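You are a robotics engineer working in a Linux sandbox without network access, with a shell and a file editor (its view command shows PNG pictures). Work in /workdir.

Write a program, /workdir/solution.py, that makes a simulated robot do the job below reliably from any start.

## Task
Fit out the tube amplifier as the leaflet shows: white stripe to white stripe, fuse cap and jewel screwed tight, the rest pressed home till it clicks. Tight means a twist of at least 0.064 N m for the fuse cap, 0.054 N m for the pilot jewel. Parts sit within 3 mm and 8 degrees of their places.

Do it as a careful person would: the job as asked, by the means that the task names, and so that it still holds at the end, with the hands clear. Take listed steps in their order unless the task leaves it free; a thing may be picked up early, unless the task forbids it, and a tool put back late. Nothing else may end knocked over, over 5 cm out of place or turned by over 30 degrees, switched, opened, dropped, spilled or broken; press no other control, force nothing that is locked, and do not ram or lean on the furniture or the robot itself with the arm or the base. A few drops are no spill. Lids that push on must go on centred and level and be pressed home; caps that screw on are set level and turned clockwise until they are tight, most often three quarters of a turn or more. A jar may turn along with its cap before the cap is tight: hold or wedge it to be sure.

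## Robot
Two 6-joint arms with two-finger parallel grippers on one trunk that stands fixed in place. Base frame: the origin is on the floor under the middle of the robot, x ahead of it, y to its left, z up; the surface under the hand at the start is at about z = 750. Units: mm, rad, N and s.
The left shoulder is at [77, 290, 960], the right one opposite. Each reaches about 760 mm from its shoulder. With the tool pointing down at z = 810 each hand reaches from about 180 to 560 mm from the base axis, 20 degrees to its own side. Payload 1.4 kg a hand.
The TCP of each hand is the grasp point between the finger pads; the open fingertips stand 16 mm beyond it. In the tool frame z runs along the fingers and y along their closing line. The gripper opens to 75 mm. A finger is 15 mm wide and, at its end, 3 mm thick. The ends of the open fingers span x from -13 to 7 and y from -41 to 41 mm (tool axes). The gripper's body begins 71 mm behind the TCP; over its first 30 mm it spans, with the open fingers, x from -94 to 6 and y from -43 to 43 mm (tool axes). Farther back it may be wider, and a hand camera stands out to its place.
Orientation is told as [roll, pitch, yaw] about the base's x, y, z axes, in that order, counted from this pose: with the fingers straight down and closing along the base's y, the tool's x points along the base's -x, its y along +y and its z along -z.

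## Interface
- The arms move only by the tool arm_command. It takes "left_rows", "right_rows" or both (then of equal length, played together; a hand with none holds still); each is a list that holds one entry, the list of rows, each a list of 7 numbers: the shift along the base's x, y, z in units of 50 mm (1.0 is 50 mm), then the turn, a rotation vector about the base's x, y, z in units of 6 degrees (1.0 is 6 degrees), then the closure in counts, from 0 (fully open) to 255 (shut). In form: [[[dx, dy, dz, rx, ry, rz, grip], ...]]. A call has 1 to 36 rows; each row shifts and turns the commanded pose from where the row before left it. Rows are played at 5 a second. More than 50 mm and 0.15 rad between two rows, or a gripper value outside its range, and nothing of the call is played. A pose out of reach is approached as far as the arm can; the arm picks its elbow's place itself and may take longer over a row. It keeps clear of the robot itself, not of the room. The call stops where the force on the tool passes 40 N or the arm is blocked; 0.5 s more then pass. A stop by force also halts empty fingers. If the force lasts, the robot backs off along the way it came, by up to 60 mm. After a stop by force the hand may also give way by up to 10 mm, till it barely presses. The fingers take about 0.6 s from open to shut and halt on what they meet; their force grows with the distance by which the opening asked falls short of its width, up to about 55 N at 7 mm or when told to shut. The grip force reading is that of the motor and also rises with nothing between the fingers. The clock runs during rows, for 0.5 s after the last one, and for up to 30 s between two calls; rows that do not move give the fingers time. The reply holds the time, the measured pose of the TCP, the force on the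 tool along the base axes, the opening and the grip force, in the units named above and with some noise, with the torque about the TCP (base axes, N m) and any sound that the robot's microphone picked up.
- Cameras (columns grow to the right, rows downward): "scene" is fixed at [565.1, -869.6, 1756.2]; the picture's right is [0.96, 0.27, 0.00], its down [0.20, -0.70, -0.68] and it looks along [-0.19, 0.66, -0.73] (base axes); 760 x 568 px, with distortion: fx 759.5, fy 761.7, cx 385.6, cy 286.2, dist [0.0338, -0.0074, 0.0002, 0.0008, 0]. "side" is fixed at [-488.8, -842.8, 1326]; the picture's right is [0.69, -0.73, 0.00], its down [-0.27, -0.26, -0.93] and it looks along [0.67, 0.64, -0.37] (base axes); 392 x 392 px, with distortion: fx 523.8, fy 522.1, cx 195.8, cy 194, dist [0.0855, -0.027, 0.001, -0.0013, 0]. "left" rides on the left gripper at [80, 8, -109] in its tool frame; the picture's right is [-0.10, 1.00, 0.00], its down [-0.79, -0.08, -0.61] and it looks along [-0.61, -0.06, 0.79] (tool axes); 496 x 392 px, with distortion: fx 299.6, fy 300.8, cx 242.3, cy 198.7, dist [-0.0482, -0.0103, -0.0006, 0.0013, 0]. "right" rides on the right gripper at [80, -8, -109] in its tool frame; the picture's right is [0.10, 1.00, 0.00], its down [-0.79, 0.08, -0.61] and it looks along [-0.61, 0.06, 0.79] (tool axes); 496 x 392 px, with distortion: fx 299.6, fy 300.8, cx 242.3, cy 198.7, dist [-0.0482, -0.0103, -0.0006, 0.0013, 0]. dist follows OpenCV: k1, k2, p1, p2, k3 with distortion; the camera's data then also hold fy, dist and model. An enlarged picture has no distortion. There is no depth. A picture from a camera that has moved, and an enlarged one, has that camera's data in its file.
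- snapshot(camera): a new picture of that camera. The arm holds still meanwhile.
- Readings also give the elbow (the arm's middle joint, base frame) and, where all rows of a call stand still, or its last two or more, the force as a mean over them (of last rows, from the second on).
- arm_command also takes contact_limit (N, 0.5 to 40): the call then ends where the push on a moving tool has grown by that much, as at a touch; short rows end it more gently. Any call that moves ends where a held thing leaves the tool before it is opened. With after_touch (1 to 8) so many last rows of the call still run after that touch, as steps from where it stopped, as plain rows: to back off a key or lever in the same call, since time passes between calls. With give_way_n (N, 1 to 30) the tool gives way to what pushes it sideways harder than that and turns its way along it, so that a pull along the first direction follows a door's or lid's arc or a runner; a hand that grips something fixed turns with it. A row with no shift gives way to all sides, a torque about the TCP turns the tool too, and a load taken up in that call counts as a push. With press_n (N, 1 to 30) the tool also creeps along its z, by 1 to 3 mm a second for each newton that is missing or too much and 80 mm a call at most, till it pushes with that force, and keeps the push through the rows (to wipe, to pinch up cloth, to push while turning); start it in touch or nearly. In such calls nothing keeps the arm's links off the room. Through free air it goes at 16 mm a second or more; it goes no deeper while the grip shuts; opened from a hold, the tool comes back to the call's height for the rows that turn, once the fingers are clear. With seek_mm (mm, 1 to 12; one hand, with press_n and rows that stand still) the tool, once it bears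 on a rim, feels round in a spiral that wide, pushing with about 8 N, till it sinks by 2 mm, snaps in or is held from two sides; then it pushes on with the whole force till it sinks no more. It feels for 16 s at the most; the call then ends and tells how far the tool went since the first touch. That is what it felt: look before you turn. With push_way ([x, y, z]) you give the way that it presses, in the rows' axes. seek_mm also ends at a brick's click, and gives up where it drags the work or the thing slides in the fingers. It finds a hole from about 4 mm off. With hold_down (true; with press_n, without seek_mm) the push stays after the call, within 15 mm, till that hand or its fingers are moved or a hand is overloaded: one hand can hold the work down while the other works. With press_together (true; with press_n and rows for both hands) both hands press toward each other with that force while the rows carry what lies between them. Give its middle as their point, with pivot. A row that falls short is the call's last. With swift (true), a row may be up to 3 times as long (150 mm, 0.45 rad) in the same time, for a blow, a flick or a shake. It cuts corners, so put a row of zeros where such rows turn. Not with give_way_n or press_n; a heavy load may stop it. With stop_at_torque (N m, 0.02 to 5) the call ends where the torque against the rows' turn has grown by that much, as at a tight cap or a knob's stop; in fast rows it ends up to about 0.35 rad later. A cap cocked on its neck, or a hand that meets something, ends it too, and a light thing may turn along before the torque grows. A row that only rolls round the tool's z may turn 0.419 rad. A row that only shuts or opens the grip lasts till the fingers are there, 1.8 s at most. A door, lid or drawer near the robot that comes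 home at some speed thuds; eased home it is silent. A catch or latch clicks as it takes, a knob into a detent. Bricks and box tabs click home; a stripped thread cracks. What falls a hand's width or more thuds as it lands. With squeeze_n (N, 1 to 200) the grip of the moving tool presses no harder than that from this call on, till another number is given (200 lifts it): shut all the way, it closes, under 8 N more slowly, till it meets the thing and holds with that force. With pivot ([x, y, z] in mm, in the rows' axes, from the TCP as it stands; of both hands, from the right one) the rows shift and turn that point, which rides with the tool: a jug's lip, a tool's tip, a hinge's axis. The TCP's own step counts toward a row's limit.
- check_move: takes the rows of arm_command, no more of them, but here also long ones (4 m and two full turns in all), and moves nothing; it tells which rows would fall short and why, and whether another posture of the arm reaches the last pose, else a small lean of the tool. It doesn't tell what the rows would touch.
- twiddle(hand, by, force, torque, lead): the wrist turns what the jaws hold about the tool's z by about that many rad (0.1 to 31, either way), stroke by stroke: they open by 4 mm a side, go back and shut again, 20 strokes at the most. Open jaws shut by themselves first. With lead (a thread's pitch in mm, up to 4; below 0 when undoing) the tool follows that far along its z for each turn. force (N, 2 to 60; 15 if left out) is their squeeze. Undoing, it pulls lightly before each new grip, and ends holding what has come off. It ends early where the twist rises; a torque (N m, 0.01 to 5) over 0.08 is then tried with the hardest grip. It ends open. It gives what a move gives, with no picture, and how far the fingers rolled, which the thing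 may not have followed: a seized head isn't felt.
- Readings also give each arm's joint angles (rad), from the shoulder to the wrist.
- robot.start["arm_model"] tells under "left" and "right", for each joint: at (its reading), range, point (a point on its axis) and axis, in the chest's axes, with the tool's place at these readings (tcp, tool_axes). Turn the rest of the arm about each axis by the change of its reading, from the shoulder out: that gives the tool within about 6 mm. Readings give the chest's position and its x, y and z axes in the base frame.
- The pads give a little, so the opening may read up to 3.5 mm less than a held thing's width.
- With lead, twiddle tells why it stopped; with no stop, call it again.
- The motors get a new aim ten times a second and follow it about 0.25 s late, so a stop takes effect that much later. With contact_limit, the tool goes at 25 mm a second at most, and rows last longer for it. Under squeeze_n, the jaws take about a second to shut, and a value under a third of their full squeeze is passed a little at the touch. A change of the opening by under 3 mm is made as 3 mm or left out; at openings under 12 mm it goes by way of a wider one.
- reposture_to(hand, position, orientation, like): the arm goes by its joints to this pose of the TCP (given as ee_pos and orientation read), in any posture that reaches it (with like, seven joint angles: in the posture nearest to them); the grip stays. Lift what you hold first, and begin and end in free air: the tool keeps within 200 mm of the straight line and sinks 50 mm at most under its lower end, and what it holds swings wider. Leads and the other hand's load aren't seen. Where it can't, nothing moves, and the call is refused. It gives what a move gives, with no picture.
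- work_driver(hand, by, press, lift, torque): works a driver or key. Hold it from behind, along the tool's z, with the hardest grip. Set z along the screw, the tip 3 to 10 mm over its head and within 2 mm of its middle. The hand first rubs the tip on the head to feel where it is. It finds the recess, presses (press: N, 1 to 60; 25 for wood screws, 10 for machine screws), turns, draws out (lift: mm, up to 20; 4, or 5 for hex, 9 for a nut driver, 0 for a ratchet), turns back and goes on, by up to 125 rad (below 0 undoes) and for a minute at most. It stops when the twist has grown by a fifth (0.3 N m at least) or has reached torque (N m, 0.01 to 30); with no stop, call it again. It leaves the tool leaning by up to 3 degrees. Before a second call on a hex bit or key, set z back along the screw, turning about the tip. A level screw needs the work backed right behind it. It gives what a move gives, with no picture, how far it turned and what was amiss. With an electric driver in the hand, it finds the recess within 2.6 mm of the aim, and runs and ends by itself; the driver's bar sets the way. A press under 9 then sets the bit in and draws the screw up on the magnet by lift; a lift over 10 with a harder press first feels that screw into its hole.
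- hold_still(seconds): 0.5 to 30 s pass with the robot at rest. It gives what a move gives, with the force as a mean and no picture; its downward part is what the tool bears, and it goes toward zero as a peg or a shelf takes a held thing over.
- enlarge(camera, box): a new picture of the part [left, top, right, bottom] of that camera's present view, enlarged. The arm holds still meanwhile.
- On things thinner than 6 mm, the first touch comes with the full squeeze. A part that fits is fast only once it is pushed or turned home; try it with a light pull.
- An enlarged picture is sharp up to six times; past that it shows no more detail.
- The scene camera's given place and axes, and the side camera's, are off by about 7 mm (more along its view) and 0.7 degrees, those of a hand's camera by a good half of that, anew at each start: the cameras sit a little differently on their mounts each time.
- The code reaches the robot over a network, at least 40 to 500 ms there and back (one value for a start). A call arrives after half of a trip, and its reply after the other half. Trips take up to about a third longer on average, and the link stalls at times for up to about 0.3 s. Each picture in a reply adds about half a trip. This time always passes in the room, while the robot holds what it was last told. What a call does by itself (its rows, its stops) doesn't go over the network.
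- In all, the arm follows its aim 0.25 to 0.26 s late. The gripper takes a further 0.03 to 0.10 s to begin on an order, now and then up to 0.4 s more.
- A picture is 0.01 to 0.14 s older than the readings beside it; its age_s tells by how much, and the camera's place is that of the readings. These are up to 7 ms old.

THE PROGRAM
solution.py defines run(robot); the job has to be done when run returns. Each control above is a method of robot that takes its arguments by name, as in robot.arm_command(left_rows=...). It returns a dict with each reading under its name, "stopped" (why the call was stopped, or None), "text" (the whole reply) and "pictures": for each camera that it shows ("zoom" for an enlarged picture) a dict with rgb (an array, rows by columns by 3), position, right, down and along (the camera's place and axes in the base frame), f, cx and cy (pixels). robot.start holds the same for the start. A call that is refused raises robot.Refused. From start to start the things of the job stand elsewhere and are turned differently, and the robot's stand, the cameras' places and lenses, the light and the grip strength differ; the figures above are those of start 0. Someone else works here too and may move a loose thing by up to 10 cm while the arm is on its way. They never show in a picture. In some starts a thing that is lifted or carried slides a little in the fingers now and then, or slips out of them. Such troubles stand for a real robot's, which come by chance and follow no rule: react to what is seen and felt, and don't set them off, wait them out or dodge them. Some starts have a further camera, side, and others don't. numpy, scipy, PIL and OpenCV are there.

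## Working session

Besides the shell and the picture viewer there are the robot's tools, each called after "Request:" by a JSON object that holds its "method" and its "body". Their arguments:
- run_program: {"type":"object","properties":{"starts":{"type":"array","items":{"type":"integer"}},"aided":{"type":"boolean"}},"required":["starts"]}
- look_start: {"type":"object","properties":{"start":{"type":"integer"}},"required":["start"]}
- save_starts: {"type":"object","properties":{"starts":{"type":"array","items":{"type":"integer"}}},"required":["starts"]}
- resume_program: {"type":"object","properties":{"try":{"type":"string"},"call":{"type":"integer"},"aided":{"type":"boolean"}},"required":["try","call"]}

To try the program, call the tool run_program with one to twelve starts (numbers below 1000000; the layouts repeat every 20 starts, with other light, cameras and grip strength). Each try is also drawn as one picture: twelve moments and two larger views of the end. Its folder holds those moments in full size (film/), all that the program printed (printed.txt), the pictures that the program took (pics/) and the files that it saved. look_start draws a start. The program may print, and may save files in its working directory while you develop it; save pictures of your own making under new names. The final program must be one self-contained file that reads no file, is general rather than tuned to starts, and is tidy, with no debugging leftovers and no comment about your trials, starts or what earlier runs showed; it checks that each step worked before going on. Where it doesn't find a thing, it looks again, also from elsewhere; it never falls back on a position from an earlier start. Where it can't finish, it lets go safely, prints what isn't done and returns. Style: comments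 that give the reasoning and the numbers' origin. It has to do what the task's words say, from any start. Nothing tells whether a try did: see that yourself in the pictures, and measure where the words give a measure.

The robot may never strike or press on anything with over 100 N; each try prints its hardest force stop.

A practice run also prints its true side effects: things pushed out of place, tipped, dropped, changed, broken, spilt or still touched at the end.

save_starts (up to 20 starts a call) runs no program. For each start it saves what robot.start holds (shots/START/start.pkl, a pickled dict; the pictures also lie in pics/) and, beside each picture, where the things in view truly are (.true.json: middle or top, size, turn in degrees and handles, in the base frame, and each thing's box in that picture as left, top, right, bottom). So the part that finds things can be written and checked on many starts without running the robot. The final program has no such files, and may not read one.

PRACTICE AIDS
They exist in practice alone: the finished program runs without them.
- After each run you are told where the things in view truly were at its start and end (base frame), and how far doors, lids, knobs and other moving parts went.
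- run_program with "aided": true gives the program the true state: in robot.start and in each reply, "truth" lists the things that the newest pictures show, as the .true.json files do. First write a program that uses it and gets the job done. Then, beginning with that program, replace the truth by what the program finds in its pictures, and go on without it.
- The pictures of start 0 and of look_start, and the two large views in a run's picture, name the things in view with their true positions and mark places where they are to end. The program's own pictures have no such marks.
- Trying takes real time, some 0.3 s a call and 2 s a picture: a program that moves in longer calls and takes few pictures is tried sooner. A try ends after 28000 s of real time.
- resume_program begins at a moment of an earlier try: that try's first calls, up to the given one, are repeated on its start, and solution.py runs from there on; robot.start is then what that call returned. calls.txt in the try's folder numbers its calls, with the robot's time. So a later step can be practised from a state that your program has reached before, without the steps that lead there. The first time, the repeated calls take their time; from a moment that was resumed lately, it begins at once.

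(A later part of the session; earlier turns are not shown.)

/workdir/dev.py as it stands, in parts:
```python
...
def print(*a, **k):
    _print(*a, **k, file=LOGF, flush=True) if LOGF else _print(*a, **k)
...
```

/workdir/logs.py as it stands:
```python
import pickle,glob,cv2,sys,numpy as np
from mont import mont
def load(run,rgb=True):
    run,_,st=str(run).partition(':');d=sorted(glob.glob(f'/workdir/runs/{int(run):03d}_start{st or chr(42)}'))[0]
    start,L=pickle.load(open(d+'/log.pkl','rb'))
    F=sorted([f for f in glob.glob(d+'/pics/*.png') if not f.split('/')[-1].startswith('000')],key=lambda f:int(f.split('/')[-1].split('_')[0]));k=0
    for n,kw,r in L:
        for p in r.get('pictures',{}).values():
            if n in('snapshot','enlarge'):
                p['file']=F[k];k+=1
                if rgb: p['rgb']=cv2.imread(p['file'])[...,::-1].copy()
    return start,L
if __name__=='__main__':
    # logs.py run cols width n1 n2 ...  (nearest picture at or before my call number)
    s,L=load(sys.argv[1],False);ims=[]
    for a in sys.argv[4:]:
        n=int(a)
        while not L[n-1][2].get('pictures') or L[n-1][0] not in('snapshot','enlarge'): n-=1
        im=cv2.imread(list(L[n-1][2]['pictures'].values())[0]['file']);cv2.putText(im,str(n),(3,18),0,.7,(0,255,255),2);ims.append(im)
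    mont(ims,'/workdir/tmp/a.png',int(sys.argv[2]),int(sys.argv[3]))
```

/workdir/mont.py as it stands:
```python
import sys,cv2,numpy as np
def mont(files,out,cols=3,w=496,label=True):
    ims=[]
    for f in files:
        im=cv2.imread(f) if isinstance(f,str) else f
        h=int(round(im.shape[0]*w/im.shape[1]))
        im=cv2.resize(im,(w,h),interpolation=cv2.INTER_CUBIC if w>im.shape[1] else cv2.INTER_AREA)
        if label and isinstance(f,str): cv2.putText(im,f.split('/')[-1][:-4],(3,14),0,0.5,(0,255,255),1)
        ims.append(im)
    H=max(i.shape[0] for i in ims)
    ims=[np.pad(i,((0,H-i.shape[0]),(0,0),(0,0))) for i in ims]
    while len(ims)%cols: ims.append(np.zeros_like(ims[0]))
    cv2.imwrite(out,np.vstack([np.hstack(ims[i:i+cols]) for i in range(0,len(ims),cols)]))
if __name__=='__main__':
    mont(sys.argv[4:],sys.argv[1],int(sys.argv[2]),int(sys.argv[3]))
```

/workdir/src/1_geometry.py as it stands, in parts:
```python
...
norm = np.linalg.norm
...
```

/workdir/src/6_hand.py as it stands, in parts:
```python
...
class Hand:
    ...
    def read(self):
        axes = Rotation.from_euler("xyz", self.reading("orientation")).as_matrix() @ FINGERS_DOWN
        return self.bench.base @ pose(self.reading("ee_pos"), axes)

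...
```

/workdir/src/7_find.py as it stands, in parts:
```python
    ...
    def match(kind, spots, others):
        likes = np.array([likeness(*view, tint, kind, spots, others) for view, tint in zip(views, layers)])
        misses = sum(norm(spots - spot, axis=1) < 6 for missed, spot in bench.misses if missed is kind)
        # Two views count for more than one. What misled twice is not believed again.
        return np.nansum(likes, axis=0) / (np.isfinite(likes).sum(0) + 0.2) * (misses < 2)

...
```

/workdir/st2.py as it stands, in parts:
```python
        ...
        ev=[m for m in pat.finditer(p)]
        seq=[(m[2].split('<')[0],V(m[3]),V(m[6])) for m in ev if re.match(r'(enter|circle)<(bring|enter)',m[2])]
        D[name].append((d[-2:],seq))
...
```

View /workdir/tmp/a.png

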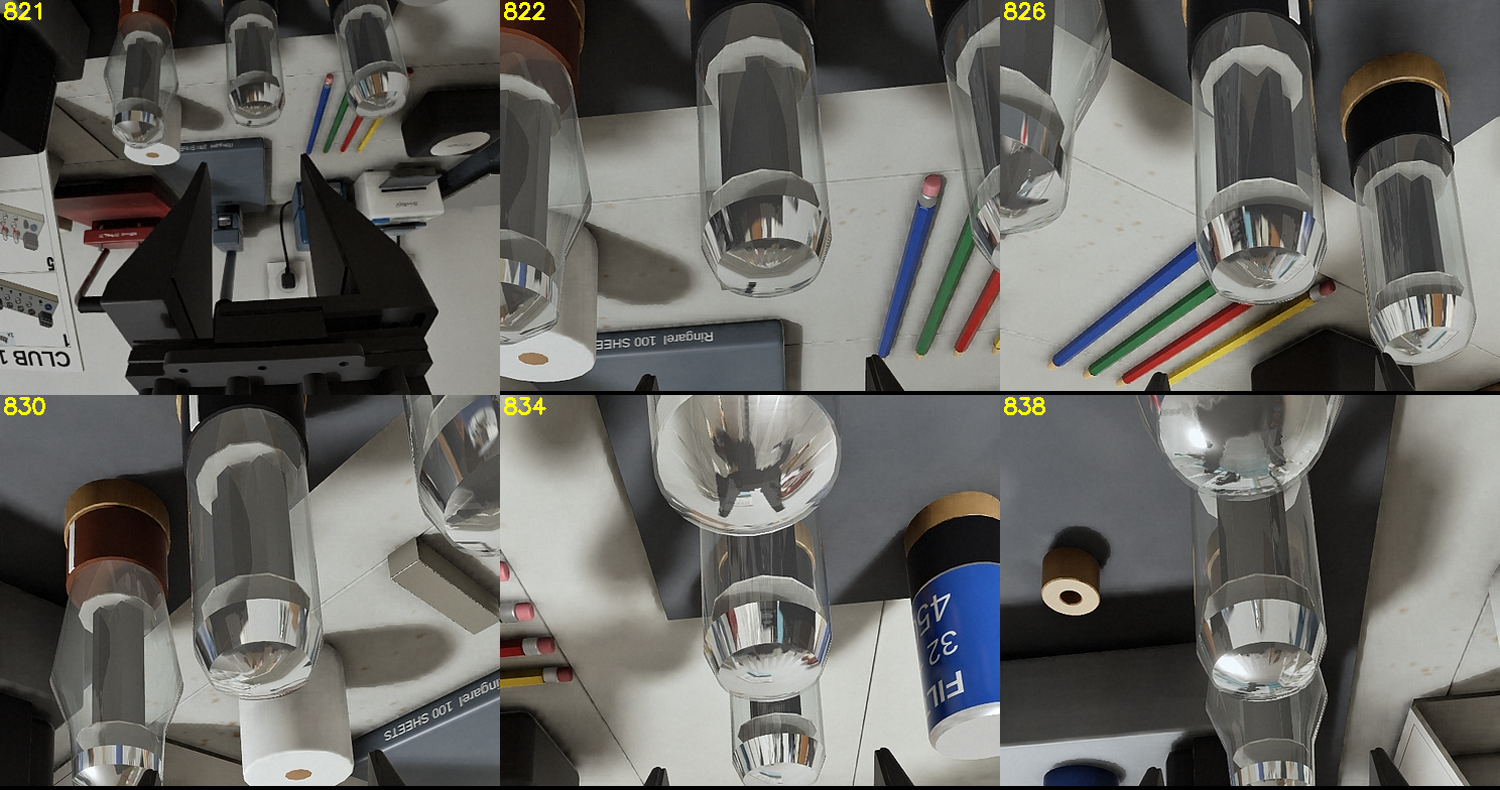

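```bash
cd /workdir && awk '/^===== filter/{n++} n==1' runs/018_start62/dev.txt | head -32 | grep -v 'place_camera' | sed -E 's/Tz.*op//; s/ sd \[.*\]//' | cut -c1-170; grep SURVEY runs/018_start62/dev.txt; python3 - <<'EOF'
from logs import *
s,L=load('18:62',False)
for n in (887,888): print(L[n-1][0],str(L[n-1][1])[:300]); print([l for l in L[n-1][2]['text'].split('\n') if not l.startswith(('right_','chest'))])
EOF
sed -i "s/(enter|circle)<(bring|enter)/(enter|feel)<(bring|enter)/" st2.py; python3 st2.py cap 18 | cut -c1-600
```

```text
===== filter can left [ -3.8  339.29] 20 0 swing 0 spare 14 t 1036.0
#869 set_opening<hover<take t1039 grip [48.1 -339.7 103.5] [-0.3 -1.6 -15.3] lag [-2 -2 -0] F [-2 1 -2]  49.7  
#870 travel<hover<take t1042 grip [-0.5 1.1 48.9] [-0.1 0.4 0.9] lag [0 -1 -1] F [2 -0 -1]  49.7  
   fit ov293 #873 place_thing/see_standing step [ 0.07 -0.06  0.02 -0.05 -0.05  0.  ] share 0.80 n 369 0.4s
   mark 0.5
#874 go<take<bring t1045 grip [1.3 -0.8 43.7] [-0.2 -0.7 0.1] lag [-1 -0 -3] F [-3 0 -0]  49.7  
   fit ov295 #877 place_thing/see_standing step [ 0.07 -0.03  0.02 -0.03 -0.06  0.  ] share 0.80 n 368 0.3s
   mark -0.5
#878 go<take<bring t1048 grip [0.2 0.0 35.6] [-0.1 -0.3 0.1] lag [-1 -1 -3] F [0 -0 1]  49.7  
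#879 go<take<bring t1049 grip [-0.2 0.4 0.2] [0.0 0.2 -0.2] lag [-1 -2 -3] F [-0 -0 1]  49.7  
   fit ov297 #882 place_thing/see_standing step [ 0.04 -0.01 -0.06  0.    0.01 -0.  ] share 0.79 n 362 0.2s
   mark 0.5
#883 set_opening<shut<take t1052 grip [-0.9 0.6 -0.8] [-0.1 0.5 -0.2] lag [0 -2 -2] F [0 0 0]  34.0  
   fit ov299 #886 place_thing/see_standing step [-0.02 -0.02  0.03 -0.02 -0.01 -0.  ] share 0.84 n 260 0.2s
   mark -0.5
#887 take<bring<bring t1056 part [17.8 208.7 -25.4] [-0.2 0.9 -0.1] lag [4 -1 4] F [0 -0 -2]  34.0  
#888 travel<bring<bring t1058 part [7.0 95.9 44.4] [-0.0 0.5 0.6] lag [0 0 0] F [-0 1 -0] ped in row 5 (left hand): the held thing left the tool; the commanded pose is no
TROUBLE the left arm was stopped on its way (stopped in row 5 (left hand): the held thing left the tool; the commanded pose is now the measured one)
#889 set_opening<let_go<bring t1059 tool [-22.1 226.1 155.6] [-0.1 -19.1 0.3] lag [-0 -0 -0] F [0 0 -1]  45.7  
#890 let_go<bring<bring t1061 tool [-23.4 225.6 198.0] [0.0 -18.7 0.4] lag [1 0 3] F [-1 1 -1]  45.7  
Looking again, as the left arm was stopped on its way (stopped in row 5 (left hand): the held thing left the tool; the commanded pose is now the measured one).
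#891 set_opening<survey<fit_next t1062 tool [-23.4 225.6 198.0] [-0.1 -18.7 0.5] lag [1 0 3] F [-1 -0 -0]  74.7  
#892 travel<send<survey t1064 tool [-65.6 273.5 199.2] [0.3 -3.3 -0.0] lag [1 2 -1] F [-2 -0 0]  74.7  
#895 travel<send<survey t1067 tool [6.7 277.0 183.4] [-0.1 -9.7 -0.1] lag [3 3 -0] F [-4 0 -2]  74.7  
#898 travel<send<survey t1070 tool [-69.1 233.8 194.5] [-0.5 -9.7 29.8] lag [-1 1 -2] F [2 -1 0]  74.7  
SURVEY 16 of 16 [0.2, 0.2, 0.2, 0.1, 0.0, 0.2, 0.2, 0.4, 0.7, 0.1, 0.4, 0.3, 0.4, 0.4, 0.4, 0.6]
SURVEY 2 of 2 [0.6, 62.7]
arm_command {'left_rows': [[[0.0, 0.0, 0.16666666666666669, 0.0, 0.0, 0.0, 255], [0.0, 0.0, 0.16666666666666669, 0.0, 0.0, 0.0, 255], [0.0, 0.0, 0.16666666666666669, 0.0, 0.0, 0.0, 255], [0.0, 0.0, 0.0, 0.0, 0.0, 0.0, 255]]]}
['time_s: 1055.6', 'left_ee_pos: [383.5, 319.7, 848.7]', 'left_orientation: [-0.005, -0.384, 0.023]', 'left_force: [0.5, -0.2, -1.6]', 'left_wrist_torque: [-0.02, 0.0, 0.02]', 'left_opening: 34.0', 'left_gripper_force: 41.6', 'left_joint angles: [-0.066, 0.154, 0.0, 2.211, 0.391, 1.55, -0.042]', 'left_elbow: [119.9, 303.9, 1221.1]', "left joints allow a turn about the tool's z of: [2.094, -2.094]"]
arm_command {'left_rows': [[[-0.06444741900429556, -0.5378210485120537, 0.29252740246619197, -0.07706132059992435, 0.005980282892969225, 0.023734259488640767, 255], [-0.06444741900429556, -0.5378210485120537, 0.29252740246619197, -0.07706132059992435, 0.005980282892969225, 0.023734259488640767, 255], [-0.064447
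['time_s: 1057.9', 'left_ee_pos: [371.3, 199.3, 918.9]', 'left_orientation: [-0.039, -0.388, 0.047]', 'left_force: [-0.1, 1.1, -0.4]', 'left_wrist_torque: [0.01, -0.04, -0.01]', 'left_opening: 0.0', 'left_gripper_force: 2.1', 'left_joint angles: [0.319, 0.052, 0.0, 2.021, 0.693, 1.67, 0.34]', 'left_elbow: [91.9, 289.0, 1223.9]', "left joints allow a turn about the tool's z of: [2.443, -1.745]", 'stopped in row 5 (left hand): the held thing left the tool; the commanded pose is now the measured one']
fuse 12 direct 2 1c 4 2c 4 3c 1 more 1 | touch xy [ 0.8 -0.9] [0.9 1. ] | in xy [-0.1  0.7] [0.7 0.8]
fuse cap 12 direct 0 1c 2 2c 0 3c 0 more 10 | touch xy [ 0.5 -0.2] [1.1 0.8] | in xy [-0.5  0.3] [0.8 1.2]
    52 e(0.9,-0.5,22.4|3) f(0.7,-0.0,22.4|3) f(0.2,-0.2,22.5|3) f(-1.6,-3.5,22.5|2) f(2.6,3.2,22.1|2) f(0.9,0.8,22.5|2) f(0.0,-2.1,22.2|2) f(1.2,0.0,22.4|4) f(-0.0,-1.8,22.5|3) f(1.4,1.3,22.1|2) f(-0.0,-0.9,22.3|3) f(1.2,0.5,22.1|2) f(0.3,0.3,22.3|3) f(-3.5,-3.7,22.5|2) f(0.3,1.1,22.0|1) e(-0.8,0.8,30.8|-2) e(1.2,-0.7,22.4|4) f(1.0,-0.2,22.4|2) f(-0.0,-0.4,22.3|2) f(1.5,0.2,21.8|2) f(-1.0,-0.7,22.1|2) f(0.9,2.4,21.9|0) f(-0.7,-0.8,19.5|3)
    54 e(0.6,-0.8,21.5|2) f(0.9,0.4,21.5|2) f(-0.6,-0.9,21.5|2) f(1.7,1.6,21.3|0) f(-1.1,-1.6,21.3|3) f(0.9,2.3,20.4|1)
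    55 e(-1.7,0.3,21.3|2) f(-0.5,1.7,21.0|1) f(-1.5,-0.3,21.0|2) f(1.7,0.1,21.2|1) f(-1.0,-0.9,21.4|1) f(0.4,3.8,20.8|1) f(-0.9,-0.4,18.3|0)
    56 e(2.7,-1.6,21.8|3) f(0.9,-1.0,21.9|3) f(0.4,-0.3,22.1|3) f(-4.5,0.3,21.9|3) f(-0.8,2.1,21.8|2) f(-1.7,-0.3,21.7|3) f(1.4,1.2,21.8|1) f(-0.6,-0.7,22.0|3) f(2.5,0.9,21.7|0) f(-1.6,-1.8,22.1|2) f(1.6,5.9,21.8|1) f(-1.9,-1.9,22.0|2) f(0.4,1.3,20.8|0) f(-1.7,-1.3,19.7|1)
    57 e(-0.5,0.9,22.4|3) f(-1.3,-0.2,22.4|2) f(0.6,1.6,22.2|2) f(-1.2,-0.5,22.4|3) f(2.2,3.6,22.1|1) f(-0.1,-0.0,22.5|2) f(0.8,0.5,22.4|2) f(-0.2,-0.0,22.2|2) f(-1.1,-4.0,22.5|2) f(1.5,0.0,22.1|2) f(0.1,-1.3,22.4|2) f(2.0,0.7,22.2|2) f(0.3,-0.8,22.7|2) f(-0.8,-0.9,22.4|2) f(4.3,1.7,22.2|1) e(0.2,-0.1,31.4|-1) e(0.5,-1.0,22.5|4) f(1.3,0.4,22.2|2) f(-0.3,-1.1,22.3|3) f(1.5,1.2,22.3|2) f(-0.1,-0.7,22.2|3) f(1.0,1.1,22.3|2) f(-1.5,-4.1,22.3|3) f(1.3,1.5,22.3|3) f(-0.5,-1.1,22.3|2) f(2.3,3.6,22.2|1) f(0.5,1.3,22.1|4) f(-0.8,-0.6,19.0|2)
    58 e(0.4,-0.3,22.3|3) f(-0.0,0.1,22.5|3) f(-0.5,-0.5,22.4|2) f(1.0,0.4,22.0|2) f(-1.2,-1.4,22.1|4) f(0.6,1.4,21.8|2) f(-1.6,-2.5,21.4|1) f(0.2,0.7,19.5|2)
    59 e(-0.4,1.3,21.5|2) f(-1.2,0.1,21.6|2) f(0.9,1.7,21.2|1) f(0.3,-1.7,21.4|2) f(1.0,1.7,21.4|1) f(-0.8,-0.6,21.5|2) f(0.9,0.6,21.2|2) f(-0.8,-0.7,21.7|3) f(1.2,0.6,21.3|2) f(-1.7,-2.9,21.6|2) f(0.2,1.9,20.3|1)
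    61 e(2.2,-1.3,22.1|3) f(1.7,-0.5,22.2|2) f(0.1,-0.5,22.2|2) f(-0.5,3.7,21.9|2) f(-0.9,-1.3,21.9|2) f(0.8,1.5,21.8|1) f(-1.4,-1.5,19.2|1)
    62 e(0.4,0.0,20.8|1) f(-0.5,-1.3,21.4|2) f(1.5,3.2,21.2|1) f(-1.3,-1.2,21.2|1) f(-0.2,1.0,18.2|0)
    63 e(1.2,-0.4,21.8|2) f(-0.8,0.6,22.1|1) f(0.1,0.3,21.7|3) f(-1.7,-1.9,21.9|0) f(1.5,2.0,21.8|0) f(-0.3,-0.4,21.9|4) f(1.6,1.6,21.7|1) f(-0.1,-0.3,21.6|2) f(-1.5,-2.3,21.8|1) f(-0.0,0.8,18.9|-1)
jewel 12 direct 4 1c 6 2c 0 3c 2 more 0 | touch xy [ 0.6 -0.5] [0.4 0.6] | in xy [0.5 0.5] [0.8 0.5]
knob 36 direct 14 1c 8 2c 2 3c 5 more 7 | touch xy [0.8 0.6] [0.9 0.8] | in xy [ 0.7 -0. ] [0.6 0.9]
preamp tube 36 direct 14 1c 22 2c 0 3c 0 more 0 | touch xy [0.5 0.3] [0.7 0.7] | in xy [ 0.1 -0.1] [0.8 0.8]
shield 36 direct 11 1c 9 2c 3 3c 3 more 10 | touch xy [0.5 0.2] [0.8 0.6] | in xy [-0.1 -0.3] [0.9 0.9]
power tube 20 direct 6 1c 9 2c 4 3c 0 more 1 | touch xy [ 0.7 -0.7] [1.2 1.1] | in xy [-0.5  0.6] [0.8 0.8]
filter can 10 direct 6 1c 4 2c 0 3c 0 more 0 | touch xy [ 0.2 -0.2] [0.3 0.4] | in xy [-0.   0.3] [0.4 0.6]
rectifier 10 direct 3 1c 4 2c 2 3c 0 more 1 | touch xy [ 0.6 -0.4] [1.1 1. ] | in xy [-0.5  0.6] [0.6 0.9]
```

```bash
cd /workdir && grep '===== filter' runs/018_start62/dev.txt; awk '/^===== filter/{n++} n==2' runs/018_start62/dev.txt | head -22 | grep -v 'place_camera' | sed -E 's/Tz.*op//; s/ sd \[.*\]//' | cut -c1-150; python3 logs.py 18:62 3 500 885 894 897 900 903 925
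```

```text
===== filter can left [ -3.8  339.29] 20 0 swing 0 spare 14 t 1036.0
===== filter can left [-14.68 277.22] 20 0 swing 0 spare 14 t 1076.0
===== filter can left [-14.68 277.22] 20 0 swing 0 spare 14 t 1076.0
#919 set_opening<hover<take t1098 grip [-47.2 -1.2 130.1] [-0.1 17.3 -0.0] lag [-0 -1 1] F [-0 0 -1]  49.5  
#920 travel<hover<take t1099 grip [1.4 -0.8 50.9] [-0.3 -0.0 0.1] lag [-1 1 -3] F [2 0 1]  49.5  
   fit ov309 #923 place_thing/see_standing step [-0.12  0.04  0.12  0.04  0.03  0.  ] share 0.70 n 370 0.2s
   mark 1.0
#924 go<take<bring t1102 grip [-0.8 0.0 41.9] [-0.3 0.1 -0.0] lag [-1 1 -3] F [0 0 0]  49.5  
   fit ov311 #927 place_thing/see_standing step [-0.13  0.05  0.09  0.05  0.04  0.  ] share 0.71 n 369 0.2s
   mark -0.5
#928 go<take<bring t1105 grip [-0.5 0.7 36.4] [0.2 -0.2 -0.1] lag [-0 -0 -3] F [-0 1 2]  49.5  
#929 go<take<bring t1106 grip [0.7 -0.7 -0.2] [0.3 -0.1 -0.1] lag [-1 1 -3] F [1 0 1]  49.5  
   fit ov313 #932 place_thing/see_standing step [-0.03  0.03 -0.    0.06  0.04  0.  ] share 0.70 n 362 0.2s
   mark 0.5
#933 set_opening<shut<take t1109 grip [0.0 0.2 -1.3] [0.3 -0.2 -0.1] lag [-0 -0 -2] F [-2 0 1]  34.0  
   fit ov315 #936 place_thing/see_standing step [-0.03 -0.    0.02  0.06  0.02 -0.  ] share 0.68 n 261 0.1s
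   mark -0.5
#937 take<bring<bring t1112 part [5.7 148.3 -25.3] [0.1 1.0 0.4] lag [4 -1 4] F [0 -1 -2]  34.0  
#938 travel<bring<bring t1115 part [-2.6 1.2 72.2] [-0.1 0.3 0.1] lag [2 -1 1] F [-1 1 -0]  34.0  
```

View /workdir/tmp/a.png

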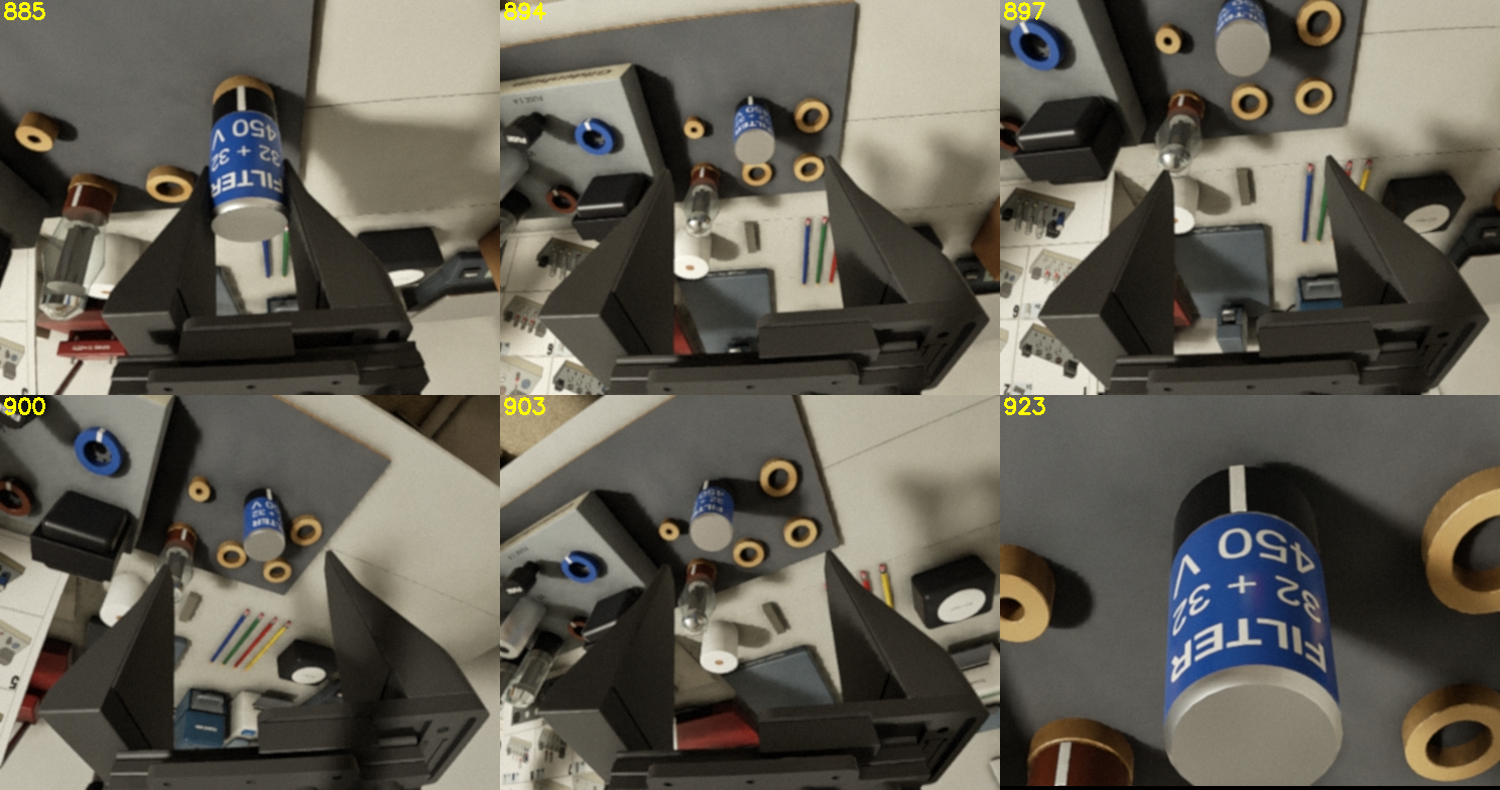

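```bash
cd /workdir && grep -B12 -A3 'TROUBLE the left arm' runs/015_start46/dev.txt | grep -v 'place_camera' | sed -E 's/Tz.*op//; s/ sd \[.*\]//' | cut -c1-170; grep -E 'TROUBLE|SURVEY|=====' runs/015_start46/dev.txt | cut -c1-120; grep -l 'left the tool' runs/*/dev.txt runs/*/calls.txt; grep -h -o 'heard.*' runs/018*/calls.txt | sort | uniq -c | head; python3 - <<'EOF'
import glob,pickle,collections,re
C=collections.Counter()
for d in sorted(glob.glob('runs/01[568]_*')):
    s,L=pickle.load(open(d+'/log.pkl','rb'))
    for n,kw,r in L:
        if r.get('heard'): C[str(r['heard'])]+=1
        if r.get('stopped'): C[re.sub(r'\d+','N',r['stopped'])[:90]]+=1
print(C)
EOF
```

```text
#131 travel<send<use t255 tool [-64.0 -276.2 198.4] [0.4 -3.1 -0.0] lag [-1 1 -0] F [2 -1 0]  74.9  
===== fuse left [ -5.01 227.93] 20 0 t 227.3
#132 set_opening<take<bring t257 grip [-55.6 47.5 156.0] [-0.0 17.0 0.1] lag [-2 -0 1] F [2 -0 -0]  20.2  
#133 travel<take<bring t259 grip [1.4 -0.8 29.7] [-0.3 -0.3 0.0] lag [-2 1 -3] F [1 0 1]  20.2  
#136 go<take<bring t262 grip [0.7 0.4 19.8] [0.1 -0.2 0.1] lag [-2 0 -3] F [2 0 0]  20.2  
   fit ov050 #139 place_thing/see_standing step [16.19 -2.83  0.03  0.01  0.01  0.  ] share 0.21 n 170 0.1s
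TROUBLE the fuse is no longer where it stood
#140 set_opening<let_go<bring t266 grip [0.6 0.6 19.5] [0.1 -0.1 0.1] lag [-2 0 -3] F [0 1 2]  19.7  
#141 let_go<bring<bring t267 grip [-0.2 1.1 20.6] [0.2 0.1 0.1] lag [-1 -0 19] F [5 -1 -17]  19.7  
#142 travel<send<use t269 grip [-33.8 26.9 98.7] [0.3 9.8 0.5] lag [0 0 0] F [1 0 -1] ped in row 4 (left hand): the held thing left the tool; the commanded pose is now th
TROUBLE the left arm was stopped on its way (stopped in row 4 (left hand): the held thing left the tool; the commanded pose is now the measured one)
Stopped, as the left arm was stopped on its way (stopped in row 4 (left hand): the held thing left the tool; the commanded pose is now the measured one).
Not done: fuse (fuse holder); fuse cap (fuse holder); jewel (pilot lamp); knob (volume); knob (treble); knob (bass); preamp tube (V1); preamp tube (V2); preamp tube (V3);
real time 398 in calls 217
SURVEY 11 of 16 [0.4, 0.1, 0.4, 0.3, 0.5, 0.2, 28.5, 0.4, 0.4, 0.1, 28.3]
SURVEY 9 of 16 [0.3, 0.1, 0.3, 0.4, 0.2, 0.4, 0.3, 0.3, 0.2]
TROUBLE no fuse is in sight and within reach
SURVEY 11 of 16 [0.3, 0.2, 0.3, 0.2, 25.0, 0.3, 0.4, 0.5, 0.3, 0.1, 13.1]
SURVEY 13 of 16 [0.2, 0.2, 0.3, 0.3, 0.4, 0.4, 0.2, 0.3, 0.1, 25.6, 22.7, 10.3, 13.3]
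===== fuse left [ -3.41 225.28] 20 0 t 140.8
TROUBLE the fuse is no longer where it stood
SURVEY 12 of 16 [0.3, 0.1, 0.3, 23.4, 0.2, 0.3, 0.5, 0.3, 0.2, 0.1, 13.0, 70.2]
SURVEY 14 of 16 [0.3, 0.1, 0.3, 0.4, 0.2, 0.4, 0.2, 23.0, 0.2, 0.1, 13.0, 22.1, 15.6, 70.1]
===== fuse left [ -5.01 227.93] 20 0 t 227.3
TROUBLE the fuse is no longer where it stood
TROUBLE the left arm was stopped on its way (stopped in row 4 (left hand): the held thing left the tool; the commanded p
runs/015_start46/dev.txt
runs/018_start62/dev.txt
Counter({'snap': 327, 'stopped in row N (left hand): the torque grew by the amount asked; the commanded pose is n': 107, 'stopped in row N (left hand): the held thing left the tool; the commanded pose is now the ': 2})
```

View /workdir/runs/015_start46/film.png

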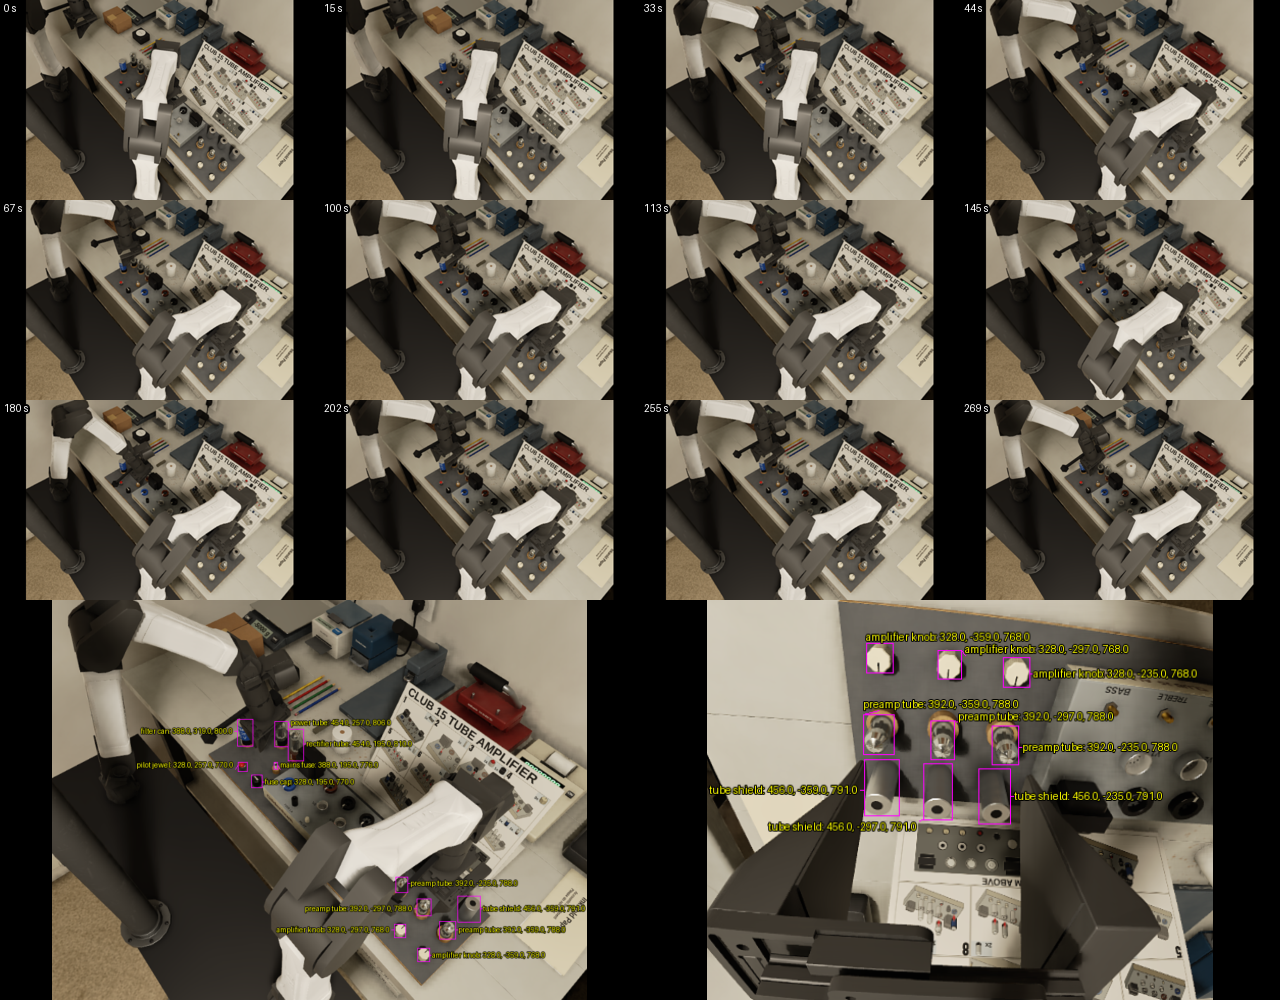

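```bash
cd /workdir && cat > st6.py <<'EOF'
import re,glob,sys,numpy as np
V=lambda s:np.array([float(x) for x in s.split()])
for d in sorted(sum([glob.glob(f'runs/{int(a):03d}_start*') for a in sys.argv[1:]],[])):
    for p in open(d+'/dev.txt').read().split('=====')[1:]:
        name=re.match(r' (.*?) (left|right)',p)[1]
        F=re.findall(r'#(\d+) place_thing/see_held step \[(.*?)\].*share (\S+)',p)
        for a,b in zip(F[::2],F[1::2]):
            far=float(b[2])>float(a[2])+0.18; c=b if far else a; v=V(c[1])
            if far or np.linalg.norm(v[:3])>1.5 or np.abs(v[3:]).max()>1.5 or float(c[2])<0.45: print(d[5:],name,c[0],'FAR' if far else 'near',v.round(1),a[2],b[2],'' if far else V(b[1]).round(1))
EOF
python3 st6.py 16 18 | cut -c1-170 | head -40; grep -h '=====' runs/018_start{56,59,63}/dev.txt | grep -E 'jewel|knob' | cut -c1-90
```

```text
018_start53 preamp tube 491 FAR [ 0.4 -1.1  1.   0.1 -1.7 -0. ] 0.42 0.61 
018_start59 shield 784 FAR [ 1.9  0.3 -1.5  0.9 -4.3  0. ] 0.42 0.91 
018_start63 shield 810 near [ 1.6  0.6 -0.8  0.8 -2.2 -0. ] 0.91 0.94 [ 1.7  0.7 -0.8  0.8 -2.2  0. ]
018_start63 power tube 876 FAR [  1.5   1.  -14.8   1.5  -0.3   0. ] 0.31 0.77 
===== jewel left [-63.88 277.02] 0 -45 swing 0 spare 14 t 363.6
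===== jewel left [  3.67 264.53] 0 -120 swing 0 spare 14 t 396.9
===== knob right [ -64.04 -338.76] 20 0 swing 0 spare 14 t 433.2
===== knob right [ -64.03 -276.76] 20 0 swing 0 spare 14 t 678.1
===== knob right [ -64.01 -214.95] 20 15 swing 0 spare 14 t 744.1
===== jewel left [-63.85 277.4 ] 0 -45 swing 0 spare 14 t 290.0
===== jewel left [ 17.22 286.69] 40 30 swing 0 spare 8 t 314.9
===== knob right [ -64.07 -338.66] 20 0 swing 0 spare 14 t 346.6
===== knob right [ -64.04 -276.7 ] 20 0 swing 0 spare 14 t 529.1
===== knob right [ -64.   -214.89] 20 15 swing 0 spare 14 t 577.0
===== jewel left [-63.89 277.21] 0 -45 swing 0 spare 14 t 309.6
===== knob right [ -64.01 -338.73] 20 0 swing 0 spare 14 t 83.3
===== knob right [ -63.96 -276.7 ] 20 0 swing 0 spare 14 t 502.3
===== knob right [ -63.94 -214.92] 20 0 swing 0 spare 14 t 565.9
===== knob right [ -35.98 -350.75] 25 15 swing 0 spare 14 t 625.6
```

```bash
cd /workdir && awk '/^#86[89]|^#87|^#88|^#89[0-3]/{p=1} /^#894|^#895/{p=0} p' runs/018_start63/dev.txt | grep -v place_camera | sed -E 's/Tz.*op//; s/ sd \[.*\]//;s/<bring//g' | cut -c1-150 | head -36; python3 logs.py 18:63 3 500 865 876 882
```

```text
#87 go<come_down<enter t117 part [-1.0 -1.2 25.7] [-0.2 0.3 -0.3] lag [2 -0 -1] F [-0 0 1]  5.2  
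#88 go<come_down<enter t118 part [1.0 -0.8 25.2] [0.1 -0.4 0.2] lag [1 1 -2] F [-0 1 1]  5.2  
#89 enter t119 part [1.9 -1.7 21.7] [-0.1 -0.6 0.2] lag [0 2 -5] F [-0 -0 2]  5.2  
#90 feel<enter t121 part [-0.7 0.9 21.1] [-0.2 -0.3 0.3] lag [-6 5 -5] F [0 -1 2]  5.2  
#91 feel<enter t122 part [-0.6 -0.4 16.3] [0.7 0.6 0.2] lag [-1 1 -0] F [0 1 -0]  5.2  
#92 push<fasten<fasten t124 part [-0.0 -1.0 1.5] [0.0 0.3 -0.1] lag [1 1 -1] F [1 -0 0]  5.2  
#93 set_opening<let_go<fasten t125 tool [-52.3 79.4 85.7] [0.0 -30.1 -0.0] lag [-0 1 -1] F [0 -1 0]  16.0  
#94 let_go<fasten<fasten t127 tool [-53.5 81.4 103.9] [0.3 -29.9 -0.2] lag [1 -1 4] F [1 -1 -1]  16.0  
   fit ov045 #97 place_thing/check step [-0.02  0.01 -0.56 -0.06 -0.03 -0.  ] share 0.81 n 68 0.1s
DONE fuse
===== fuse cap left [-63.86 214.91] 0 60 swing 0 spare 14 t 127.7
#98 set_opening<hover<take t130 grip [10.8 -133.8 82.4] [15.7 -26.9 -58.9] lag [1 -1 2] F [0 0 -0]  37.2  
#99 go<travel<hover t131 grip [9.7 -133.0 88.5] [15.9 -26.5 -58.9] lag [2 -2 4] F [1 0 -2]  37.2  
#100 travel<hover<take t134 grip [1.0 -0.6 32.9] [0.1 -0.2 -0.3] lag [-1 1 -1] F [-0 -1 0]  37.2  
   fit ov047 #103 place_thing/see_standing step [ 0.    0.08 -0.04  0.02 -0.01 -0.  ] share 0.64 n 234 0.2s
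#104 go<take t138 grip [-0.7 0.2 26.4] [0.1 0.0 -0.1] lag [-0 0 -1] F [-0 -1 1]  37.2  
   fit ov049 #107 place_thing/see_standing step [-0.01  0.03 -0.06  0.01  0.   -0.  ] share 0.67 n 234 0.2s
#108 go<take t140 grip [0.8 0.0 20.8] [0.2 0.1 -0.1] lag [-1 0 -1] F [-0 -0 2]  37.2  
#109 go<take t142 grip [-0.5 -0.5 -0.3] [-0.2 -0.3 0.3] lag [-0 1 -1] F [-0 -0 2]  37.2  
   fit ov051 #112 place_thing/see_standing step [ 0.01  0.03 -0.04  0.    0.02 -0.  ] share 0.69 n 234 0.3s
#113 set_opening<shut<take t146 grip [-1.8 -0.0 -0.6] [-0.4 -0.1 0.2] lag [1 1 -0] F [0 -1 1]  23.2  
   fit ov053 #116 place_thing/see_standing step [-0.87  0.73  0.04  0.   -0.    0.  ] share 0.73 n 119 0.2s
#117 take t149 part [-17.7 137.5 -23.7] [0.1 0.3 0.0] lag [1 -1 3] F [-1 0 -1]  23.2  
#118 travel t151 part [-0.1 3.1 59.7] [-0.2 0.1 0.2] lag [0 -3 -1] F [-2 2 -1]  23.2  
#121 go<come_down t154 part [2.5 -2.0 47.8] [-0.1 -0.2 -0.0] lag [-2 -1 -4] F [0 0 2]  23.2  
   fit ov056 #124 place_thing/see_held step [-0.15 -0.05  0.11 -0.06  0.13 -0.  ] share 0.70 n 118 0.0s
   fit ov057 #124 place_thing/see_held step [-0.23 -0.19  0.36  0.    0.2   0.  ] share 0.73 n 118 0.1s
#125 go<come_down t157 part [0.1 0.7 40.7] [0.0 -0.0 0.0] lag [-2 -2 -2] F [2 -1 0]  23.2  
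#126 go<come_down t158 part [-0.7 0.4 39.3] [0.1 0.1 0.0] lag [-2 -2 -2] F [1 0 0]  23.2  
#127 go<come_down t159 part [-0.2 0.0 38.2] [0.0 -0.0 0.0] lag [-2 -2 -2] F [0 1 1]  23.2  
   fit ov059 #130 place_thing/see_held step [-0.09 -0.1   0.24  0.01 -0.14  0.  ] share 0.73 n 119 0.0s
   fit ov060 #130 place_thing/see_held step [-0.35 -0.43  0.67 -0.18  0.09  0.  ] share 0.75 n 118 0.1s
#131 go<come_down t162 part [-0.3 -0.5 35.6] [0.1 -0.2 -0.0] lag [-1 -2 -1] F [1 0 0]  23.2  
#132 go<come_down t163 part [-0.0 -0.2 34.8] [0.2 -0.1 0.0] lag [-1 -1 -1] F [-0 -0 2]  23.2  
#133 go<come_down<enter t164 part [0.9 -0.9 34.3] [-0.2 0.0 0.0] lag [-2 -0 -1] F [-0 -1 0]  23.2  
   fit ov062 #136 place_thing/see_held step [ 0.02 -0.09  0.07  0.01 -0.05  0.  ] share 0.75 n 118 0.0s
```

View /workdir/tmp/a.png

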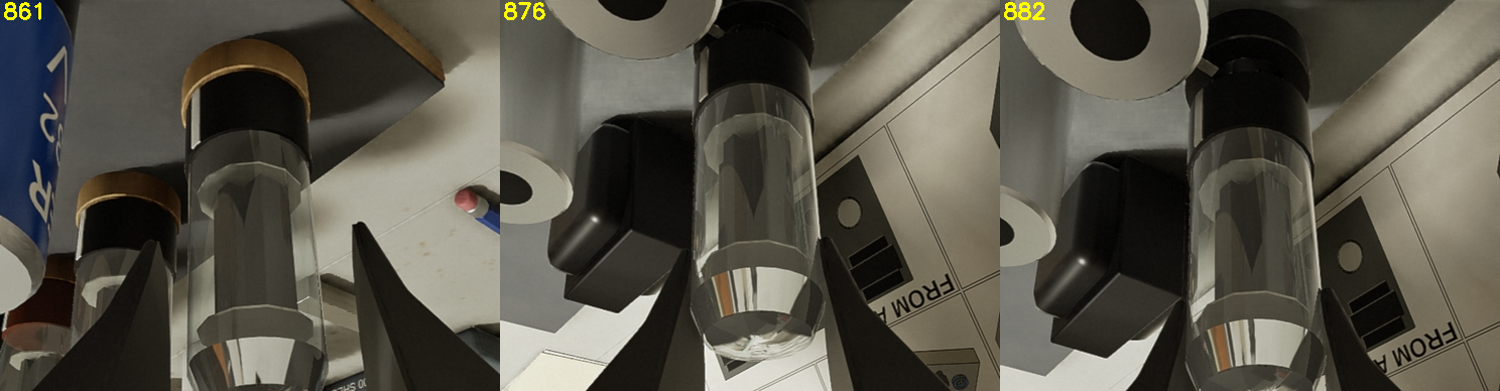

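```bash
cd /workdir && cat > ln.sh <<'EOF'
#!/bin/bash
# ln.sh run_start from to
awk -v a=$2 -v b=$3 '/^#[0-9]+ /{n=substr($1,2)+0} n>=a&&n<=b' runs/$1/dev.txt | grep -v place_camera | sed -E 's/Tz.*op//; s/ sd \[.*\]//;s/<bring//g;s/place_thing\///' | cut -c1-${4:-150}
EOF
chmod +x ln.sh; ./ln.sh 018_start63 863 896; ./ln.sh 018_start59 776 790 | head -12; python3 - <<'EOF'
from logs import *
s,L=load('18:63',False)
for n in (869,870,873): print(n,L[n-1][0],len(L[n-1][1].get('left_rows',[[]])[0]),[l for l in L[n-1][2]['text'].split('\n') if not l.startswith(('right_','chest','left_j','left_elb'))])
EOF
```

```text
#863 go<take t1109 grip [0.3 -0.2 0.2] [0.0 0.2 0.0] lag [3 -3 3] F [0 1 -0]  45.6  
#864 set_opening<shut<take t1111 grip [0.4 -0.2 1.3] [0.0 0.0 -0.1] lag [2 -3 2] F [-1 1 0]  29.2  
   fit ov285 #867 see_standing step [-0.04 -0.14  0.04 -0.02  0.01  0.  ] share 0.71 n 310 0.2s
   mark 0.5
#868 take t1114 part [15.6 399.7 -21.8] [0.0 0.4 1.5] lag [4 -2 4] F [-0 1 -2]  29.2  
#869 go<travel t1116 part [16.2 400.0 39.7] [0.0 0.8 1.4] lag [3 -2 6] F [-0 -1 -2]  29.2  
#870 travel t1120 part [-2.0 2.1 30.9] [-0.1 0.2 1.0] lag [2 -2 -2] F [6 -6 1]  29.2  
#873 go<come_down<enter t1123 part [-0.2 -0.4 24.0] [-0.2 -0.1 0.1] lag [3 -1 -3] F [1 -1 0]  29.2  
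   fit ov288 #876 see_held step [ 0.5  -0.18 -0.01 -0.02 -0.39 -0.  ] share 0.31 n 207 0.0s
   fit ov289 #876 see_held step [  1.48   0.98 -14.85   1.47  -0.3    0.  ] share 0.77 n 212 0.1s
#877 go<come_down<enter t1126 part [-0.3 0.9 4.5] [0.6 0.3 -0.3] lag [3 -1 3] F [3 -3 -1]  29.2  
#878 go<come_down<enter t1127 part [-0.4 1.0 8.5] [0.4 0.3 -0.1] lag [3 -2 6] F [-1 1 -2]  29.2  
#879 go<come_down<enter t1128 part [1.0 0.1 11.6] [-0.1 -0.2 0.1] lag [2 -2 5] F [-5 5 -1]  29.2  
   fit ov291 #882 see_held step [ 0.01 -0.21  0.11 -0.25 -0.09  0.  ] share 0.82 n 211 0.0s
   fit ov292 #882 see_held step [ 0.01 -0.21  0.16 -0.31 -0.12  0.  ] share 0.82 n 212 0.1s
#883 go<come_down<enter t1131 part [0.6 -0.5 14.3] [-0.4 -0.3 -0.1] lag [2 -2 2] F [-1 1 -1]  29.2  
#884 go<come_down<enter t1132 part [-0.4 0.2 14.0] [-0.2 0.0 0.1] lag [3 -2 -1] F [-2 2 -2]  29.2  
#885 enter t1134 part [-0.6 -0.5 8.4] [-0.2 0.0 0.1] lag [3 -2 -2] F [1 -0 0]  29.2  
#886 push<press<fasten t1135 part [-1.3 0.5 0.5] [0.0 0.3 0.0] lag [-6 7 -19] F [-3 3 2]  29.2  
#887 push<press<fasten t1137 part [-3.1 0.2 -0.7] [0.3 0.5 -0.1] lag [-19 22 -46] F [3 -2 8]  29.2  
#888 push<press<fasten t1138 part [-3.5 2.2 -2.4] [0.5 0.7 0.0] lag [-32 34 -65] F [1 0 15]  29.2  
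#889 push<press<fasten t1140 part [-4.3 1.8 -4.8] [0.6 0.7 0.1] lag [-45 49 -83] F [1 -2 18]  29.2 snap 
#890 push<press<fasten t1143 part [0.7 -0.9 0.2] [-0.1 -0.1 0.5] lag [2 -1 2] F [-2 1 -0]  29.2  
#891 set_opening<let_go<fasten t1145 tool [41.9 -59.5 128.5] [-1.0 -25.8 -46.0] lag [2 -1 2] F [-1 0 -0]  42.4  
#892 let_go<fasten<fasten t1147 tool [41.9 -59.7 189.3] [-1.1 -26.1 -46.1] lag [2 -1 -2] F [-3 3 -3]  42.4  
   fit ov294 #895 check step [-0.13  0.22  0.32  0.29  0.37 -0.  ] share 0.76 n 181 0.1s
   mark None
DONE power tube
===== power tube left [ 62.29 276.99] 20 -15 swing 0 spare 14 t 1147.5
#896 set_opening<hover<take t1151 grip [-16.9 -337.4 122.5] [-3.8 -4.9 -31.1] lag [2 -1 -2] F [0 1 -0]  46.4  
#779 go<come_down t929 part [0.3 -1.0 62.7] [0.0 0.1 -0.2] lag [4 1 1] F [-2 -1 -1]  27.9  
#780 go<come_down t930 part [1.0 0.2 61.0] [-0.3 0.0 -0.2] lag [3 1 1] F [-2 -2 -1]  27.9  
#781 go<come_down<enter t932 part [1.2 0.3 29.7] [0.1 -0.2 -0.1] lag [2 0 -3] F [1 1 2]  27.6  
   fit ov262 #784 see_held step [ 0.13 -0.48  0.06 -1.26  0.56 -0.  ] share 0.42 n 202 0.0s
   fit ov263 #784 see_held step [ 1.91  0.33 -1.49  0.94 -4.26  0.  ] share 0.91 n 214 0.1s
#785 go<come_down<enter t935 part [-0.1 0.3 20.3] [0.1 -0.2 0.2] lag [2 0 0] F [-2 -2 -1]  27.6  
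#786 go<come_down<enter t936 part [0.4 -0.3 20.4] [0.1 -0.2 0.2] lag [2 1 -0] F [-1 -2 -1]  27.6  
#787 go<come_down<enter t937 part [-0.2 -0.1 19.1] [-0.0 0.1 -0.3] lag [2 1 -1] F [-1 -1 -0]  27.6  
   fit ov265 #790 see_held step [-0.14 -0.06 -0.01 -0.06  0.1  -0.  ] share 0.89 n 207 0.0s
   fit ov266 #790 see_held step [-0.16 -0.07 -0.   -0.07  0.11 -0.  ] share 0.89 n 207 0.1s
869 arm_command 5 ['time_s: 1115.7', 'left_ee_pos: [452.7, 319.7, 912.8]', 'left_orientation: [0.023, -0.423, -0.78]', 'left_force: [-0.5, -0.7, -2.3]', 'left_wrist_torque: [0.02, -0.03, 0.02]', 'left_opening: 29.2', 'left_gripper_force: 43.7', "left joints allow a turn about the tool's z of: [1.222, -2.967]"]
870 arm_command 19 ['time_s: 1120.3', 'left_ee_pos: [430.6, -86.6, 910.9]', 'left_orientation: [-0.002, -0.471, -0.778]', 'left_force: [5.6, -6.2, 0.8]', 'left_wrist_torque: [0.07, 0.05, 0.05]', 'left_opening: 29.2', 'left_gripper_force: 43.6', "left joints allow a turn about the tool's z of: [2.094, -2.094]"]
873 arm_command 3 ['time_s: 1122.9', 'left_ee_pos: [433.6, -88.9, 902.3]', 'left_orientation: [0.0, -0.476, -0.789]', 'left_force: [1.2, -1.4, 0.5]', 'left_wrist_torque: [0.04, 0.0, 0.04]', 'left_opening: 29.2', 'left_gripper_force: 43.9', "left joints allow a turn about the tool's z of: [2.094, -2.094]"]
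```

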